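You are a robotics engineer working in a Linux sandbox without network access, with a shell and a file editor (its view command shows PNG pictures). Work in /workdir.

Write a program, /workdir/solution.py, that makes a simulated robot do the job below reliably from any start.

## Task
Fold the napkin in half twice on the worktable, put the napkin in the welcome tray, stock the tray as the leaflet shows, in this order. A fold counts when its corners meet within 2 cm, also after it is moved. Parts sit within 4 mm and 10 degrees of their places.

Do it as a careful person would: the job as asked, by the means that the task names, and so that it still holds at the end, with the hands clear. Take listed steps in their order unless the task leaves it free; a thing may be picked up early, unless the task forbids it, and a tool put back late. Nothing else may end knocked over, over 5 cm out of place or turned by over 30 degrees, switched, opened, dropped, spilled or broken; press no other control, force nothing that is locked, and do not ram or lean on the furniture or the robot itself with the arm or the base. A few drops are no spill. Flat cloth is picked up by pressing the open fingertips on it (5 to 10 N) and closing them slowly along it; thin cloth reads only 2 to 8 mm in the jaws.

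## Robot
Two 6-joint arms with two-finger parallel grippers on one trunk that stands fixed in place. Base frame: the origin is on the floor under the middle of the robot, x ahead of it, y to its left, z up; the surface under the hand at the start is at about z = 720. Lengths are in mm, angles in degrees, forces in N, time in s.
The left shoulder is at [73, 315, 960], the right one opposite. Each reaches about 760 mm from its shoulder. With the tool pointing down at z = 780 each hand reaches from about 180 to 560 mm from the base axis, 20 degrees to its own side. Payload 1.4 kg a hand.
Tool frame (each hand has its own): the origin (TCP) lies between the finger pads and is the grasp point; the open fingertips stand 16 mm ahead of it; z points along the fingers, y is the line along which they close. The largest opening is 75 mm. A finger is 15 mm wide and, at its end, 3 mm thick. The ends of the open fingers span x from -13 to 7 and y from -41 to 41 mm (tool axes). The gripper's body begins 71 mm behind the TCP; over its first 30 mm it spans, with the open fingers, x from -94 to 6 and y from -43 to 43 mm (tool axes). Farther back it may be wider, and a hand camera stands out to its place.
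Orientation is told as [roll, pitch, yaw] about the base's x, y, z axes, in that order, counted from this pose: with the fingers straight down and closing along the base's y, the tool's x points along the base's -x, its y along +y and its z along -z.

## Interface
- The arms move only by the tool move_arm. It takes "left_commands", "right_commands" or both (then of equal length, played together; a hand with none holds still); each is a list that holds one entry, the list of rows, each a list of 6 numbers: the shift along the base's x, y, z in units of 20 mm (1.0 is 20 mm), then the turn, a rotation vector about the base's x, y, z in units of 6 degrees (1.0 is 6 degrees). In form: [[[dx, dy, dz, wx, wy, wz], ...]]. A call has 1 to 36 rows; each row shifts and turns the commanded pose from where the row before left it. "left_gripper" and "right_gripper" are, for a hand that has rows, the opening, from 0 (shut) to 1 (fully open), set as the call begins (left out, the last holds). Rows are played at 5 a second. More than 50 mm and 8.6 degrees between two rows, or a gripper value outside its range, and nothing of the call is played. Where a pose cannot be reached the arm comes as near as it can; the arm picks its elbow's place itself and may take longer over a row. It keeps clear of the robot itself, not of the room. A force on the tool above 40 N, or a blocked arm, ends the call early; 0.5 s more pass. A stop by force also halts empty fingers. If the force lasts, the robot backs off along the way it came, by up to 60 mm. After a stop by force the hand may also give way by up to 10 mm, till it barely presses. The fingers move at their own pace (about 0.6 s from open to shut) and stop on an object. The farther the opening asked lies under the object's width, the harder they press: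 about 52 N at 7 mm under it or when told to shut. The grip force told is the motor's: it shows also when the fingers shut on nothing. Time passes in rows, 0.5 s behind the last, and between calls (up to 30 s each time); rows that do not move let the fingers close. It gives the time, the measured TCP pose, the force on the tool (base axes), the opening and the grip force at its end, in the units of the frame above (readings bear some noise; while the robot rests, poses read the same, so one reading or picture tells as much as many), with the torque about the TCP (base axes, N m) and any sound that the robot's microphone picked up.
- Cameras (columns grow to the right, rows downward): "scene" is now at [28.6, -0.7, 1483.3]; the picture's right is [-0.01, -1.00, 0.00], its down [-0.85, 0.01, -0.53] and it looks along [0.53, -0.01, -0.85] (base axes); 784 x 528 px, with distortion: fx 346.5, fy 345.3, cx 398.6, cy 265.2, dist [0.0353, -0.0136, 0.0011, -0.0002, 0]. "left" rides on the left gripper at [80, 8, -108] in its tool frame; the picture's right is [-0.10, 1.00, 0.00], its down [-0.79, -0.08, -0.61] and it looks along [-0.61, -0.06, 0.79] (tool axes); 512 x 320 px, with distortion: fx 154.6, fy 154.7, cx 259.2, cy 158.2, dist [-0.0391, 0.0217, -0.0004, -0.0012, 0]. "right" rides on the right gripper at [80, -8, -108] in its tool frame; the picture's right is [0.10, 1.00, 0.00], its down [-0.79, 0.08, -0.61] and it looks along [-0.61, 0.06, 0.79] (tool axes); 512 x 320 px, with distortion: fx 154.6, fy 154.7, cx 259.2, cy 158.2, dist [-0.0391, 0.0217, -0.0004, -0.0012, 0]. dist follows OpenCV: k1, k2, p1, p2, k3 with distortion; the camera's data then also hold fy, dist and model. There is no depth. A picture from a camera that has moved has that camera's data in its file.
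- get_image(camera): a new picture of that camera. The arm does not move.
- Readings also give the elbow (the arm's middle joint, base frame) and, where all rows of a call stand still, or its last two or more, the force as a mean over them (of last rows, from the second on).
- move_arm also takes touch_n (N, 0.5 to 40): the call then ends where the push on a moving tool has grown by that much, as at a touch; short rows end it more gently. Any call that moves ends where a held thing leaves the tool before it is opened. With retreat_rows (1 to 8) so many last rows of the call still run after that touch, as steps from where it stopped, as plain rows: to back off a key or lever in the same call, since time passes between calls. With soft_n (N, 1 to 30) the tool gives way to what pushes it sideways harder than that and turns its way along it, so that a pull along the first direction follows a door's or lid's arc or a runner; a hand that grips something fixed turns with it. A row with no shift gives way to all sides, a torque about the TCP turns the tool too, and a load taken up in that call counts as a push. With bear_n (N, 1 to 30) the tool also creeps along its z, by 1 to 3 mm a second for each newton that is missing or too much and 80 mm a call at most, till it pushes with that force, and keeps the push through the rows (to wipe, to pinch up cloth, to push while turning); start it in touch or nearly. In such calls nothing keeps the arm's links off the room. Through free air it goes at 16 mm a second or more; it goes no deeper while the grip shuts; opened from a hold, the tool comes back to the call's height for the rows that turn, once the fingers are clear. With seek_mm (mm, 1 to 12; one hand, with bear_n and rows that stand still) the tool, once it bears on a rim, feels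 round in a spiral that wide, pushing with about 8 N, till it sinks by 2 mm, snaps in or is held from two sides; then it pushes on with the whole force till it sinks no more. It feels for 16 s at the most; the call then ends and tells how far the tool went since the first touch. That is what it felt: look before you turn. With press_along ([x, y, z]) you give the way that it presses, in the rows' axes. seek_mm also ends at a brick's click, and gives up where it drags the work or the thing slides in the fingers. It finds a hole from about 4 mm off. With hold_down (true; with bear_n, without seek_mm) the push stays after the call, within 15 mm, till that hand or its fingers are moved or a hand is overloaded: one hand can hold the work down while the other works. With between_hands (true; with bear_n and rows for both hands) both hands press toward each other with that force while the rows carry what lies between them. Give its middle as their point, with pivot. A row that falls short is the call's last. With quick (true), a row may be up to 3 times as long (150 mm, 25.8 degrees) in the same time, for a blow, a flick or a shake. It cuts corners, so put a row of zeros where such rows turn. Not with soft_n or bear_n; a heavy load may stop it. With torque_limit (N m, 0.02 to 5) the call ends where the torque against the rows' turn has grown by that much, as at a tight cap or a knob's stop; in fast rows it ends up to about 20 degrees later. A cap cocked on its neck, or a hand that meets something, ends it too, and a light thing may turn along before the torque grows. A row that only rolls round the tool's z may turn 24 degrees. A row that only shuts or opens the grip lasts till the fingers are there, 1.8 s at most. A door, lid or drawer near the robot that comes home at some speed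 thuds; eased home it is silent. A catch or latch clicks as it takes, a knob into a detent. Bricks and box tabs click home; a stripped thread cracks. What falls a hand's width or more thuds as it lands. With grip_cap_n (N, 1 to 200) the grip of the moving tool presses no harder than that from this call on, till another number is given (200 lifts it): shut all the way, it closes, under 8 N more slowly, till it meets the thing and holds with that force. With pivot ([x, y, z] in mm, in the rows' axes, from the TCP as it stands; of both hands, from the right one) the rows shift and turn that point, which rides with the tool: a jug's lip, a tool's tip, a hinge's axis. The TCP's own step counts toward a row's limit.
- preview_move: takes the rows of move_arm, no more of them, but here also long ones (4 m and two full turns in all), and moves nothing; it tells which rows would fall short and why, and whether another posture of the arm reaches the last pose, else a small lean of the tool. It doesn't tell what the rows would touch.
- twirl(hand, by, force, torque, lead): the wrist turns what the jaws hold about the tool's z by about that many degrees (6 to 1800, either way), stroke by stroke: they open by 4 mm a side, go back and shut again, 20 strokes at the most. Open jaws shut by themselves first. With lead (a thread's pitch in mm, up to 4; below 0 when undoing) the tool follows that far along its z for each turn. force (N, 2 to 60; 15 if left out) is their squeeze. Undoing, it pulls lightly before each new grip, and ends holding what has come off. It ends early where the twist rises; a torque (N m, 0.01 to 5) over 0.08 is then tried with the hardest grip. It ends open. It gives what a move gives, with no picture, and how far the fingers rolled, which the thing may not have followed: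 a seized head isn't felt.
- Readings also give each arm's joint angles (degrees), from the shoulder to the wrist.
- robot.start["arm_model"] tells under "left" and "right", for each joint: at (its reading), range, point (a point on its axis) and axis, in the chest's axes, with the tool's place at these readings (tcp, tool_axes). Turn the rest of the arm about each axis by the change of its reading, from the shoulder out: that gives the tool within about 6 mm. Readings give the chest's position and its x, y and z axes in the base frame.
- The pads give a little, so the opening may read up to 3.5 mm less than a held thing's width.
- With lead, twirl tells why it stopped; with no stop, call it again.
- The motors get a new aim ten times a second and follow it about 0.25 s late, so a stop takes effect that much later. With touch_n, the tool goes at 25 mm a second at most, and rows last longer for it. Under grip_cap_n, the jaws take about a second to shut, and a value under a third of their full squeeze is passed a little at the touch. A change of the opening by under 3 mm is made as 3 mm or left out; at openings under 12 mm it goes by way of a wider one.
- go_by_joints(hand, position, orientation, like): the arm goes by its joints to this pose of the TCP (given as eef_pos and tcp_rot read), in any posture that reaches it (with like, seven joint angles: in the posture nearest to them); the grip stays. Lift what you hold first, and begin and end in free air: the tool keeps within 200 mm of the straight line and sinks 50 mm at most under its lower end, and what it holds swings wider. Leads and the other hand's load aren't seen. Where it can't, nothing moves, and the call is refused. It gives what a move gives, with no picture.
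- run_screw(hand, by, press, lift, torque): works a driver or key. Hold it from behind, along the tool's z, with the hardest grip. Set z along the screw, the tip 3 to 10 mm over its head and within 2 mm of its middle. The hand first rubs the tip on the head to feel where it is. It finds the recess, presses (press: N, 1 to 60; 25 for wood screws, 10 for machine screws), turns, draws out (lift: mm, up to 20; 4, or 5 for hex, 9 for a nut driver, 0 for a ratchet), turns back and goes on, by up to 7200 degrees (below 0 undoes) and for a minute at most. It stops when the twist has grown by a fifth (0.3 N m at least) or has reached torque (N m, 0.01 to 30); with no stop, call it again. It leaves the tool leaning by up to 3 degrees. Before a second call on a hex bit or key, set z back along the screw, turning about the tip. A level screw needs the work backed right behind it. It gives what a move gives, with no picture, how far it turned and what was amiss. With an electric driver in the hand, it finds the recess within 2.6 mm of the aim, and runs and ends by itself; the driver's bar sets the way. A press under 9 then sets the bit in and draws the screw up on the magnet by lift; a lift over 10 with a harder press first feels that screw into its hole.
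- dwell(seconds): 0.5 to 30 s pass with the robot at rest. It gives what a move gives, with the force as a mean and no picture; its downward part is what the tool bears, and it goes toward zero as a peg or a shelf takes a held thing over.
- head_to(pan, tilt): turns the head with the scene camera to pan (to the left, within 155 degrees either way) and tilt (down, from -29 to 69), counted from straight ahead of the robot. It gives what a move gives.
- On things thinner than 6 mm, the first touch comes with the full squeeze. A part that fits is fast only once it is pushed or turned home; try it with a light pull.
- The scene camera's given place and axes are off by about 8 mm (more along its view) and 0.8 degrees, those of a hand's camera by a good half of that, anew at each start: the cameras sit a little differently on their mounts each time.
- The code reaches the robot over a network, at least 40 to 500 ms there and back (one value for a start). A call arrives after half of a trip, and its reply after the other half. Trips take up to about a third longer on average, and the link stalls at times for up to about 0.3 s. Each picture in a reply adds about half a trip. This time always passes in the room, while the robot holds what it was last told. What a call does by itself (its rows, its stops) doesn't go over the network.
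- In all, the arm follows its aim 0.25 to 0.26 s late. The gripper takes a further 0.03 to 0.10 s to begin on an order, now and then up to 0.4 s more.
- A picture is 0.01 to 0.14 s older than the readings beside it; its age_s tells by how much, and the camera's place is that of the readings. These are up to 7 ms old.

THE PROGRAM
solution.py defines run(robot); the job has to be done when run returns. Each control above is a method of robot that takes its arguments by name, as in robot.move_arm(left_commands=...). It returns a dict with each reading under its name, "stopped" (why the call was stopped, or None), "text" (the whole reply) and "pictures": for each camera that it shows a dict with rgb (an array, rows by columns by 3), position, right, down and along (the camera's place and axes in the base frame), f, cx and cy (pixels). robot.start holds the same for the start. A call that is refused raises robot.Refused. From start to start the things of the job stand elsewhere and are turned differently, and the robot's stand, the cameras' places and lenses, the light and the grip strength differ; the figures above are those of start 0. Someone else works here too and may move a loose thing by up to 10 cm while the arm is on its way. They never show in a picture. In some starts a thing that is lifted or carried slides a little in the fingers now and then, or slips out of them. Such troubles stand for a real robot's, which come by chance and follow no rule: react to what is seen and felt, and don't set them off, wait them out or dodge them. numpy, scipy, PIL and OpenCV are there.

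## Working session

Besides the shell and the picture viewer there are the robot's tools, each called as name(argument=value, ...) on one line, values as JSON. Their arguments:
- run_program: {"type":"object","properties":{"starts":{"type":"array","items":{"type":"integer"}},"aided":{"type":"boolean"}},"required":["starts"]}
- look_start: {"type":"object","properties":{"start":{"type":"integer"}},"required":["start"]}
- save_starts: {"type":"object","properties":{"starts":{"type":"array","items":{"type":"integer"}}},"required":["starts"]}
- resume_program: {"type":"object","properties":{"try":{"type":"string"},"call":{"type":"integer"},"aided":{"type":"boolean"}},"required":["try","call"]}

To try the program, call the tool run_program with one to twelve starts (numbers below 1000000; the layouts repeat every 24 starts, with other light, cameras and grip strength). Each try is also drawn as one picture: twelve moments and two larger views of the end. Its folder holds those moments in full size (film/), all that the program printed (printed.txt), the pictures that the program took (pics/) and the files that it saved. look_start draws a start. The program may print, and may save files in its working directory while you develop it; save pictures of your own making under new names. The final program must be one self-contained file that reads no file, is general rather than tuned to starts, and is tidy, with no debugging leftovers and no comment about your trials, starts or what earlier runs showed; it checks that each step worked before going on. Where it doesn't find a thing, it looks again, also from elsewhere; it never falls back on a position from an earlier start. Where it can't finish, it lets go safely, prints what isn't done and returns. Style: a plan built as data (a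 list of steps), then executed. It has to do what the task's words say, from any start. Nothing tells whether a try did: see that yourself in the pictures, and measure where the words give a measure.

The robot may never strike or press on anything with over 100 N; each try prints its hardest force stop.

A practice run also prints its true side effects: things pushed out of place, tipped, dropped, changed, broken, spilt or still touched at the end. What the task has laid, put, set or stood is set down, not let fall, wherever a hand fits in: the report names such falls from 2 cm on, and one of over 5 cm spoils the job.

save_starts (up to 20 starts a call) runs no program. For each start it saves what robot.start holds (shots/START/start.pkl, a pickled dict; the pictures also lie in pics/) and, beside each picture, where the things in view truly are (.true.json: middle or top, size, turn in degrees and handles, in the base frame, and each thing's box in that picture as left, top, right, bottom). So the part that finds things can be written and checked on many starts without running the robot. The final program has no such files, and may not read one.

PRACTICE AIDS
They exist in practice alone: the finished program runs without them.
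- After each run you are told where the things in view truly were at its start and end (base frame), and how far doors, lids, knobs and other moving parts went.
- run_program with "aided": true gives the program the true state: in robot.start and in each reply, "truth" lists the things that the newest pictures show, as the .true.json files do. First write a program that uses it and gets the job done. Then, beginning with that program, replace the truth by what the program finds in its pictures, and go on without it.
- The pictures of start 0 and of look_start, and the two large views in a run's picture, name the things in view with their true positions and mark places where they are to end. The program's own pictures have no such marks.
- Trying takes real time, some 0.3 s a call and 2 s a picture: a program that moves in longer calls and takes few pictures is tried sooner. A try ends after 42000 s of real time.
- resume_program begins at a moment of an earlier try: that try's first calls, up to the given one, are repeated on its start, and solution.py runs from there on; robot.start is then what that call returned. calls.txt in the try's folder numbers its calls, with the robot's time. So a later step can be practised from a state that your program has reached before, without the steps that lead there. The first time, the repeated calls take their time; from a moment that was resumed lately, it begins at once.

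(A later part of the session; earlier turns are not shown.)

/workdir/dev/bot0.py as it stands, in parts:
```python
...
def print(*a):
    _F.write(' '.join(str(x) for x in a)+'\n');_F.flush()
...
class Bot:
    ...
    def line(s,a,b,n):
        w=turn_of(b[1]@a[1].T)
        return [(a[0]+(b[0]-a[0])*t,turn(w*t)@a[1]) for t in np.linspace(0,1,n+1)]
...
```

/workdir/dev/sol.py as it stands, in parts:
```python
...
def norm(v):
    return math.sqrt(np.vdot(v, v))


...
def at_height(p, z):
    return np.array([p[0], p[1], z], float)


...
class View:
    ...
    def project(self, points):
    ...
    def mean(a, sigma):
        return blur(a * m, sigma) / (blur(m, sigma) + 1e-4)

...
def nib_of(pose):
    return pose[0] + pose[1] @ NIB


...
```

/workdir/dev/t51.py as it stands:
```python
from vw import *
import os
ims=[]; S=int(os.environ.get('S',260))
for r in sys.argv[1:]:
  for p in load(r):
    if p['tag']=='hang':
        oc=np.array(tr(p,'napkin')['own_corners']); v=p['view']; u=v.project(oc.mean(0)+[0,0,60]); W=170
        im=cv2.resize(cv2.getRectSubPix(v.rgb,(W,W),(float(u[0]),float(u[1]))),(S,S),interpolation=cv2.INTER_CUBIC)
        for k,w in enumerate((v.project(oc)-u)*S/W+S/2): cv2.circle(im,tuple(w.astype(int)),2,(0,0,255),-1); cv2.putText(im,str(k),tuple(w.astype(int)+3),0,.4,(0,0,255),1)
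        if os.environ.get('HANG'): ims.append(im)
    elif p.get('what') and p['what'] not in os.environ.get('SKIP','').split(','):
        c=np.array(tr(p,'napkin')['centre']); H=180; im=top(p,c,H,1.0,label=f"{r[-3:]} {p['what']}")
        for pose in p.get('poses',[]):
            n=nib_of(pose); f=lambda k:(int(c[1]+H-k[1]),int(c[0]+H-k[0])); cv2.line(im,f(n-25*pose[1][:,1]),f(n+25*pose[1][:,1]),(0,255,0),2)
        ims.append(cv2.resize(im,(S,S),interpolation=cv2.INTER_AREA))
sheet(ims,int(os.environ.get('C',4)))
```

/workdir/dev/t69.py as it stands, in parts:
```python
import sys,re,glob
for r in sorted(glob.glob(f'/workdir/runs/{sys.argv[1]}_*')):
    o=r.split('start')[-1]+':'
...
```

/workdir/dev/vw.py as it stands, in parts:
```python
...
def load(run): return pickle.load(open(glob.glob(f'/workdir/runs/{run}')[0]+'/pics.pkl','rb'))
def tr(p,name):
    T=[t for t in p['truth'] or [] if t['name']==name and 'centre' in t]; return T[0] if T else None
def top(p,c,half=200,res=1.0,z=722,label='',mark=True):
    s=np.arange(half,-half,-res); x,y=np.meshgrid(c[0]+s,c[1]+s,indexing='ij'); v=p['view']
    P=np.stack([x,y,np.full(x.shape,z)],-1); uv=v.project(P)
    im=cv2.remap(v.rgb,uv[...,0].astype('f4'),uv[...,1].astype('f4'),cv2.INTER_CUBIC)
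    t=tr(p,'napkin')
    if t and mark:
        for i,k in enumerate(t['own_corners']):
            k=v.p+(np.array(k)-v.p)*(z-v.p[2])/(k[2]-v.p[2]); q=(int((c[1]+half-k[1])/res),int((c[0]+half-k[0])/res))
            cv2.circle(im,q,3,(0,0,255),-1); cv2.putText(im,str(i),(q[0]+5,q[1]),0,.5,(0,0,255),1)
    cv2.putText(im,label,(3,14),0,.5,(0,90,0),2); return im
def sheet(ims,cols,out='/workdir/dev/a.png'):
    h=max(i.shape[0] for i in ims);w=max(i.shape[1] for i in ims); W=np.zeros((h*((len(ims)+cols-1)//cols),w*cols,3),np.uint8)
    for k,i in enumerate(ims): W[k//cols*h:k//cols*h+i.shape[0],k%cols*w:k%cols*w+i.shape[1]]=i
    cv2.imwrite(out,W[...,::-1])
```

```bash
cd /workdir/dev; cat > t70.py <<'EOF'
from vw import *
import glob
np.set_printoptions(precision=0,suppress=True,linewidth=200)
ims=[];S=200
for r in sorted(glob.glob(f'/workdir/runs/{sys.argv[1]}_*')):
  L=load(r.split('/')[-1])
  for i,p in enumerate(L):
    if p.get('what')!='fold2': continue
    sw=[q for q in L[:i] if q.get('what')=='swivel'][-1]; hang=[q for q in L[:i] if q['tag']=='hang'][-1]
    oc=np.array(tr(p,'napkin')['own_corners'],float); s=np.array(tr(sw,'napkin')['own_corners'],float); h=np.array(tr(hang,'napkin')['own_corners'],float)
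    order=sorted(range(4),key=lambda k:(s[k,0]>s[:,0].mean(),-s[k,2] if s[k,0]<s[:,0].mean() else s[k,2]))
    print(r[-3:],sw['P']['roll2'],'strip yaw',round(sw['pinches'][0].yaw),'order',order,'strip pairs',s[order[0]]-s[order[1]],s[order[3]]-s[order[2]],'\n    hang',(h-h.mean(0))[order].round().astype(int).tolist(),'end',(oc-at_height(oc.mean(0),720))[order].round().astype(int).tolist())
    c=np.array(tr(sw,'napkin')['centre']); im=top(sw,c,175,1.0,label=r[-3:])
    for pose in sw['poses']:
        n=nib_of(pose); f=lambda k:(int(c[1]+175-k[1]),int(c[0]+175-k[0])); cv2.line(im,f(n-36*pose[1][:,1]),f(n+36*pose[1][:,1]),(0,255,0),2)
    row=[cv2.resize(im,(S,S),interpolation=cv2.INTER_AREA)]
    def crop(q,u,W):
        v=q['view']; im=cv2.resize(cv2.getRectSubPix(v.rgb,(W,W),(float(u[0]),float(u[1]))),(S,S),interpolation=cv2.INTER_CUBIC)
        for k,w in enumerate((v.project(np.array(tr(q,'napkin')['own_corners']))-u)*S/W+S/2): cv2.circle(im,tuple(w.astype(int)),2,(0,0,255),-1); cv2.putText(im,str(k),tuple(w.astype(int)+3),0,.4,(0,0,255),1)
        return im
    row.append(crop(hang,hang['view'].project(h.mean(0)+[0,0,60])+[0,0],150))
    row.append(cv2.resize(top(p,np.array(tr(p,'napkin')['centre']),115,.6),(S,S),interpolation=cv2.INTER_AREA))
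    cu=[q for q in L[i:i+4] if q.get('about')=='packet' and tr(q,'napkin')]
    row.append(crop(cu[0],cu[0]['view'].project(oc.mean(0)),130) if cu else row[-1]*0)
    ims+=row
sheet(ims,8)
EOF
python t70.py 067
```

```text
624 20 strip yaw -108 order [3, 0, 1, 2] strip pairs [ 2. -3.  3.] [ 4. -2.  0.] 
    hang [[-11, 21, 7], [-11, 15, 0], [6, -17, -5], [15, -20, -2]] end [[-6, 14, 7], [-3, 10, 2], [2, -12, 2], [6, -12, 3]]
624 20 strip yaw -110 order [3, 0, 2, 1] strip pairs [0. 1. 4.] [6. 7. 3.] 
    hang [[-21, -3, 7], [-12, 13, -19], [19, -18, 21], [13, 7, -10]] end [[4, -4, 2], [-22, 19, 1], [22, -17, 5], [-4, 2, 1]]
626 20 strip yaw -65 order [2, 1, 0, 3] strip pairs [ 3.  6. 14.] [ 4. -4.  2.] 
    hang [[-41, 12, 2], [-17, 5, 1], [27, -9, -3], [31, -9, 0]] end [[-34, 6, 13], [-18, 10, 1], [15, -3, 1], [36, -12, 1]]
626 20 strip yaw -67 order [2, 1, 3, 0] strip pairs [ -8. -17.   2.] [9. 0. 8.] 
    hang [[-5, -13, -12], [0, -6, 8], [-10, 6, -1], [14, 13, 5]] end [[-12, -14, 6], [2, -5, 4], [2, 8, 11], [8, 12, 1]]
634 20 strip yaw -70 order [2, 1, 0, 3] strip pairs [ 9. -1. 13.] [-1.  3.  3.] 
    hang [[-32, -10, 6], [-18, 0, -2], [24, 4, -5], [26, 7, 2]] end [[2, -5, 18], [-10, -8, 7], [2, 4, 1], [8, 8, 1]]
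634 20 strip yaw -67 order [0, 3, 2, 1] strip pairs [-6. -3.  2.] [-10.   3.   3.] 
    hang [[-10, -3, 0], [-3, 9, 2], [15, -17, -28], [-1, 12, 26]] end [[-8, 18, 4], [-7, 20, 1], [-27, -18, 6], [41, -18, 10]]
649 40 strip yaw -57 order [1, 2, 3, 0] strip pairs [1. 2. 0.] [16. -4.  1.] 
    hang [[-17, -2, -6], [-30, 6, 18], [28, 12, 6], [20, -16, -18]] end [[-6, 2, 5], [4, 8, 7], [12, 9, 1], [-10, -18, 1]]
651 40 strip yaw -76 order [1, 2, 0, 3] strip pairs [4. 4. 1.] [ 1. -2.  0.] 
    hang [[-8, 4, 10], [-12, -10, -10], [14, 6, 2], [7, 0, -2]] end [[1, -3, 5], [-11, -8, 2], [8, 8, 4], [1, 3, 3]]
653 40 strip yaw -108 order [2, 1, 0, 3] strip pairs [-6. -4.  1.] [-5. -7.  0.] 
    hang [[-9, -8, 1], [-6, -5, 0], [6, 4, 0], [10, 10, -2]] end [[-12, -8, 1], [-9, -2, 1], [10, 3, 1], [10, 6, 0]]
657 40 strip yaw -98 order [0, 3, 1, 2] strip pairs [  0. -10.   0.] [-4. -8.  5.] 
    hang [[-10, 11, 2], [-10, 16, 2], [4, -10, -2], [17, -16, -2]] end [[-1, 8, 9], [-5, 12, 12], [-1, -7, 1], [6, -13, 1]]
```

View /workdir/dev/a.png

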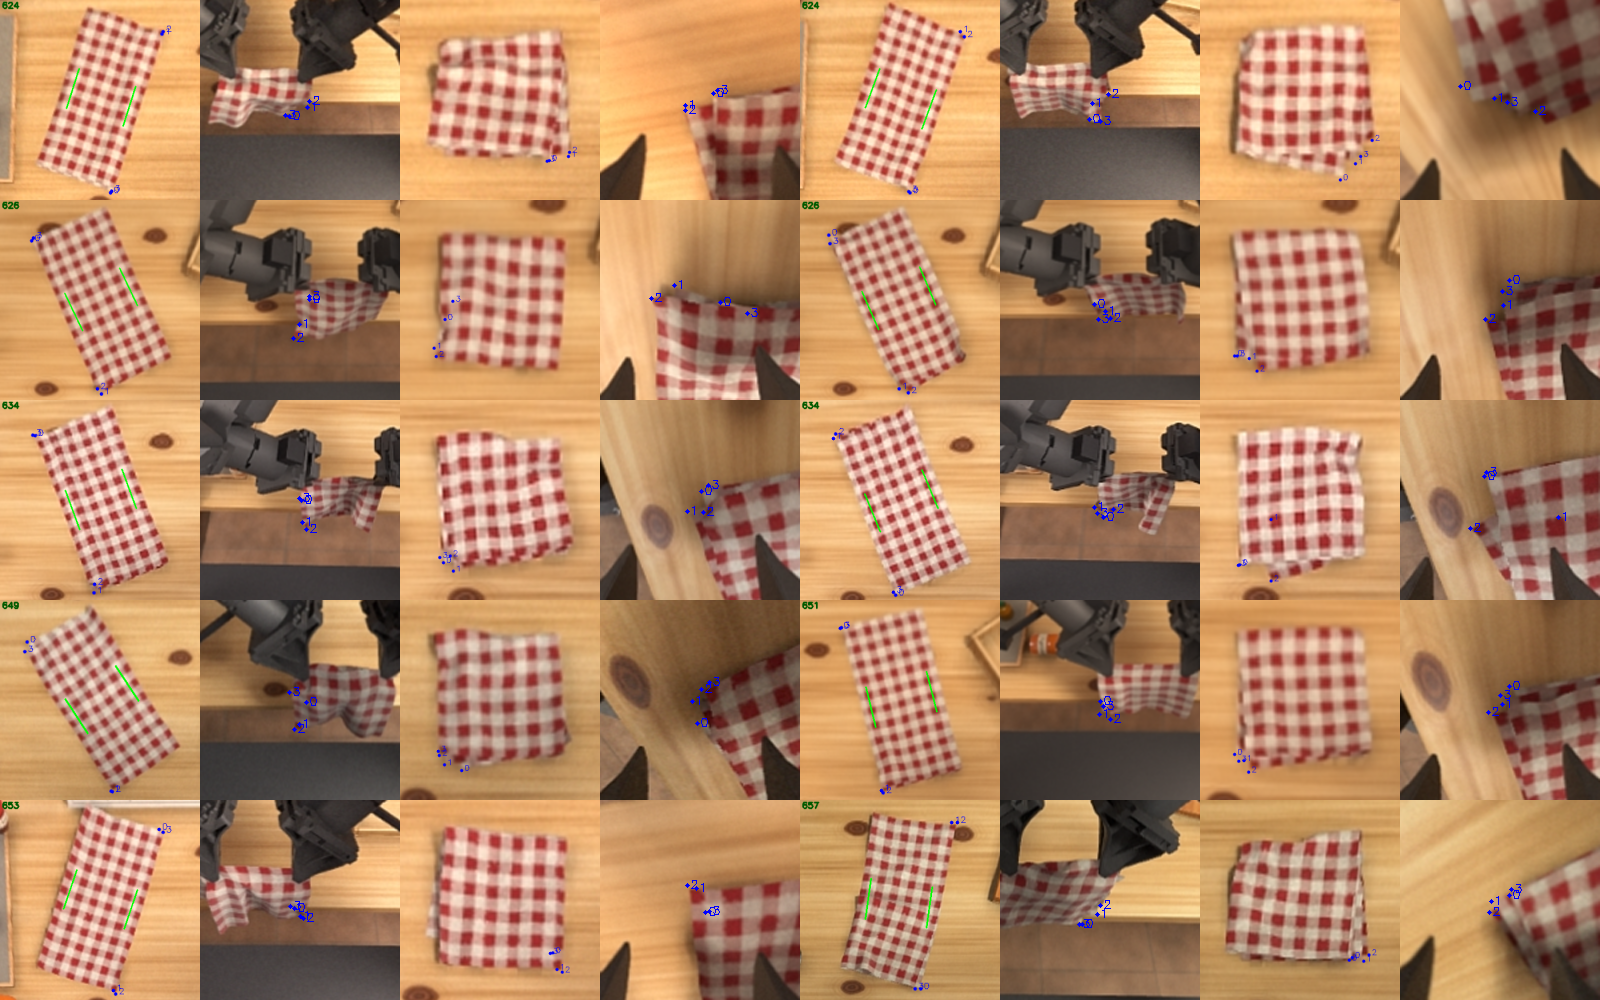

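```bash
cd /workdir/dev; cat > t71.py <<'EOF'
from vw import *
import glob,collections
np.set_printoptions(precision=2,suppress=True,linewidth=200)
A=collections.defaultdict(list)
for r in sorted(glob.glob(f'/workdir/runs/{sys.argv[1]}_*')):
  L=[p for p in load(r.split('/')[-1]) if p.get('what')]
  for p,q in zip(L,L[1:]):
    if p['what']=='spread' and q['what']=='spread' and len(p.get('pinches',[]))==2 and p['pinches'][0].opening==50:
        a,b=tr(p,'napkin'),tr(q,'napkin'); oa,ob=np.array(a['own_corners'],float),np.array(b['own_corners'],float)
        ks=[np.linalg.norm(oa-x.point,axis=1).argmin() for x in p['pinches']]; d=[np.linalg.norm(oa-x.point,axis=1).min() for x in p['pinches']]
        if max(d)<40 and abs(ks[0]-ks[1])%2==1 and np.abs(oa-ob).max()>20:
            o=[k for k in range(4) if k not in ks]; away=ob[ks,0].mean()>ob[o,0].mean()
            A[p['P']['shake'],p['P']['unpinch']].append((r[-3:],a['lies_open'],b['lies_open'],'A' if away else 't',round(norm(ob[ks[0]]-ob[ks[1]])),(ob[ks,2]-720).astype(int).tolist(),round(norm(ob[o[0]]-ob[o[1]]))))
for k in sorted(A):
    print(k); [print('   ',*x) for x in A[k]]
EOF
python t71.py 067; S=190 C=8 python t51.py 067_start640 067_start662 067_start665 067_start649
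```

```text
(0, 0)
    632 0.63 0.86 t 268 [10, 17] 287
    651 0.6 0.97 t 280 [1, 1] 293
(0, 1)
    624 0.91 0.95 A 282 [5, 1] 294
    626 0.5 0.86 t 231 [25, 1] 289
    628 0.53 0.87 t 288 [5, 2] 229
    634 0.79 0.89 t 269 [3, 17] 286
    640 0.87 0.84 A 264 [13, 1] 293
    640 0.75 0.71 A 193 [1, 5] 239
    649 0.67 0.89 t 278 [5, 19] 264
    651 0.9 0.93 A 268 [7, 19] 295
(1, 0)
    624 0.51 0.92 t 283 [4, 1] 294
    626 0.61 0.92 t 278 [1, 20] 291
    628 0.87 0.93 A 211 [1, 5] 296
    632 0.78 0.9 A 264 [1, 17] 293
    640 0.76 0.75 A 229 [1, 9] 293
    649 0.89 0.95 A 261 [1, 9] 296
    665 0.87 0.87 A 289 [3, 1] 233
    665 0.95 0.94 A 266 [20, 1] 278
    665 0.94 0.95 A 278 [1, 9] 281
(1, 1)
    624 0.6 0.84 A 250 [12, 2] 295
    624 0.84 0.91 A 268 [20, 6] 284
    632 0.86 0.9 A 262 [21, 1] 277
    634 0.54 0.9 A 227 [6, 11] 297
    640 0.84 0.79 A 244 [1, 14] 296
    640 0.79 0.82 A 251 [13, 0] 293
    640 0.73 0.76 A 231 [11, 4] 238
    649 0.95 0.91 t 270 [1, 19] 294
    649 0.94 0.96 t 284 [7, 2] 294
    651 0.72 0.9 t 278 [5, 1] 276
    653 0.63 0.91 t 281 [20, 5] 288
    657 0.72 0.73 t 287 [4, 9] 273
    657 0.73 0.91 A 260 [5, 1] 297
    665 0.86 0.87 A 282 [1, 6] 287
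(2, 0)
    626 0.86 0.91 A 277 [12, 5] 293
    640 0.61 0.87 A 263 [11, 19] 289
    640 0.82 0.73 A 256 [3, 9] 266
    649 0.91 0.94 A 277 [1, 1] 294
    657 0.36 0.61 A 250 [1, 3] 73
(2, 1)
    632 0.49 0.53 t 282 [16, 5] 245
    632 0.53 0.78 A 194 [19, 1] 214
    640 0.82 0.81 A 275 [1, 11] 297
    640 0.81 0.82 A 245 [5, 4] 267
    653 0.61 0.93 A 272 [16, 2] 297
    662 0.62 0.53 A 246 [2, 23] 105
    665 0.87 0.95 A 274 [1, 13] 289
```

View /workdir/dev/a.png

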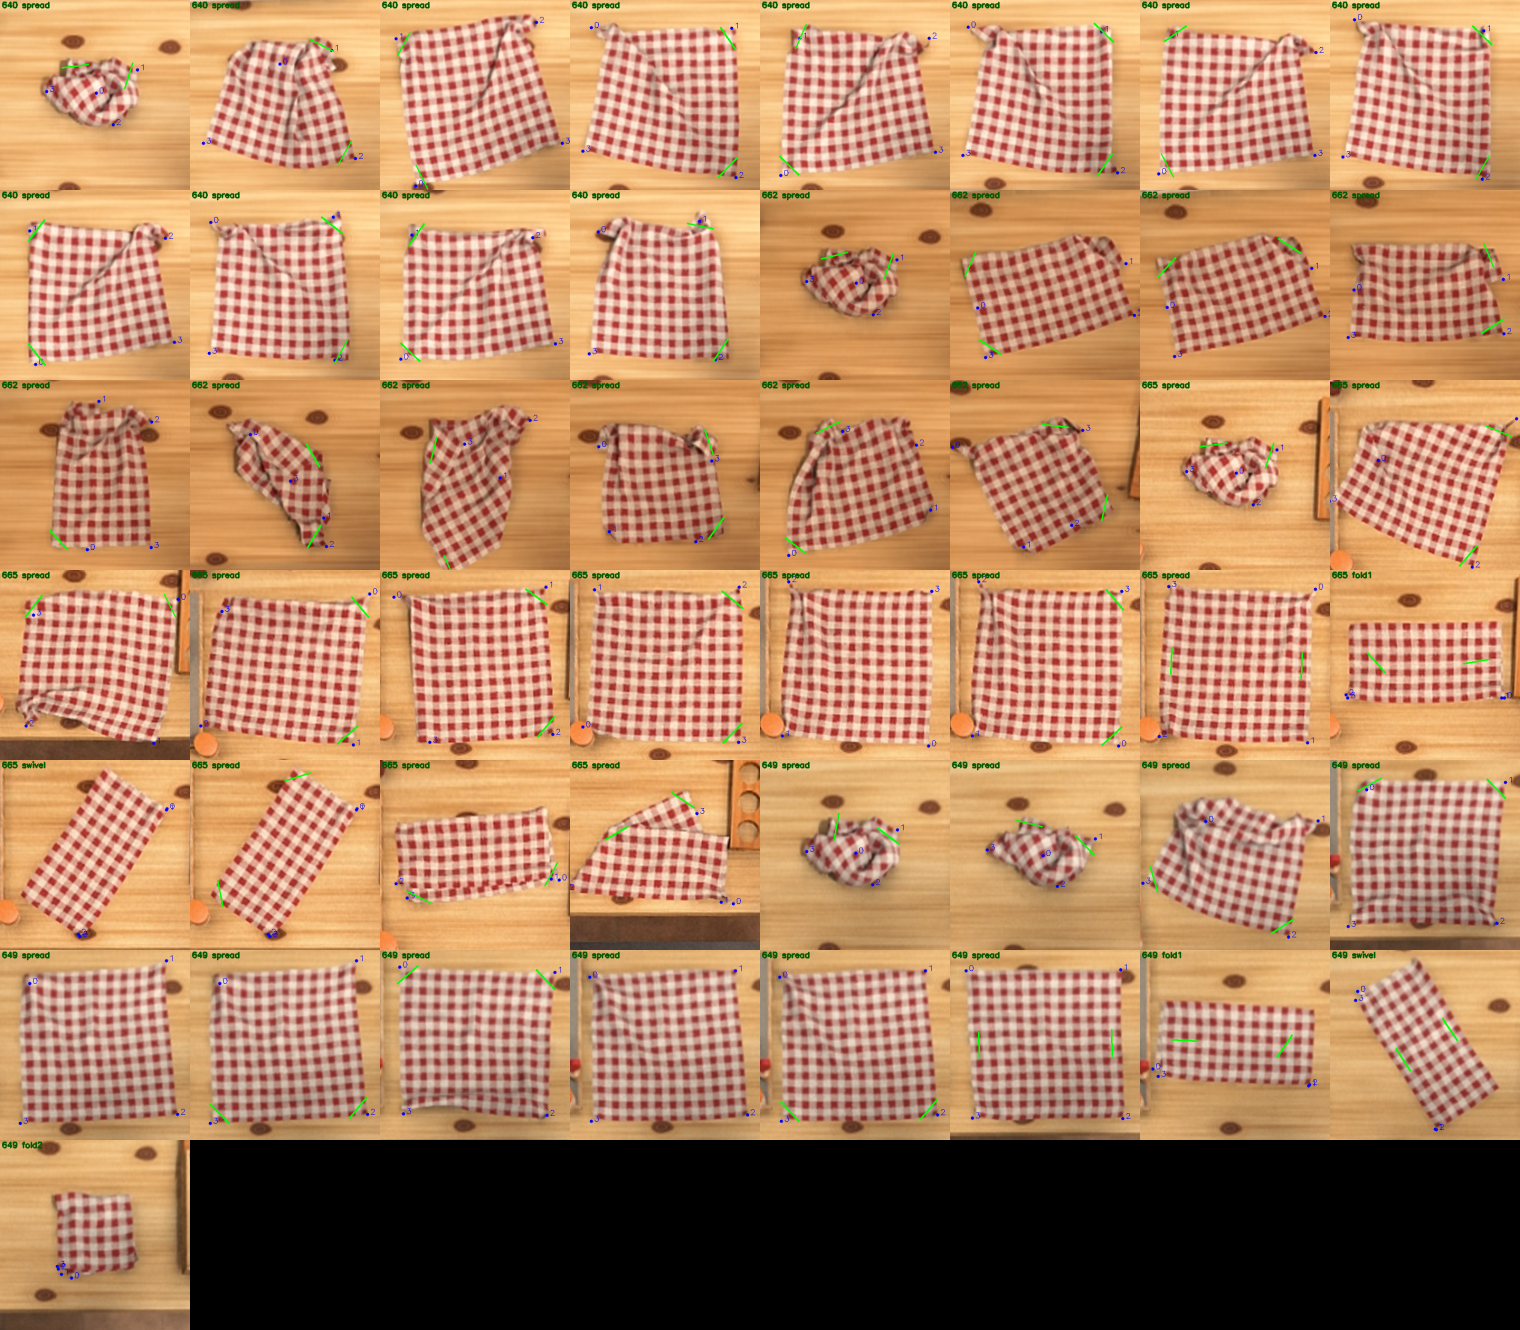

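```bash
cd /workdir; ls; wc -l dev/src/*.py
```

```text
dev
pics
runs
shots
solution.py
start0
  220 dev/src/a_geometry.py
  159 dev/src/b_table.py
  347 dev/src/c_arms.py
   48 dev/src/d_room.py
   31 dev/src/e_tray.py
  164 dev/src/g_cloth.py
  122 dev/src/k_hands.py
  526 dev/src/m_napkin.py
 1617 total
```

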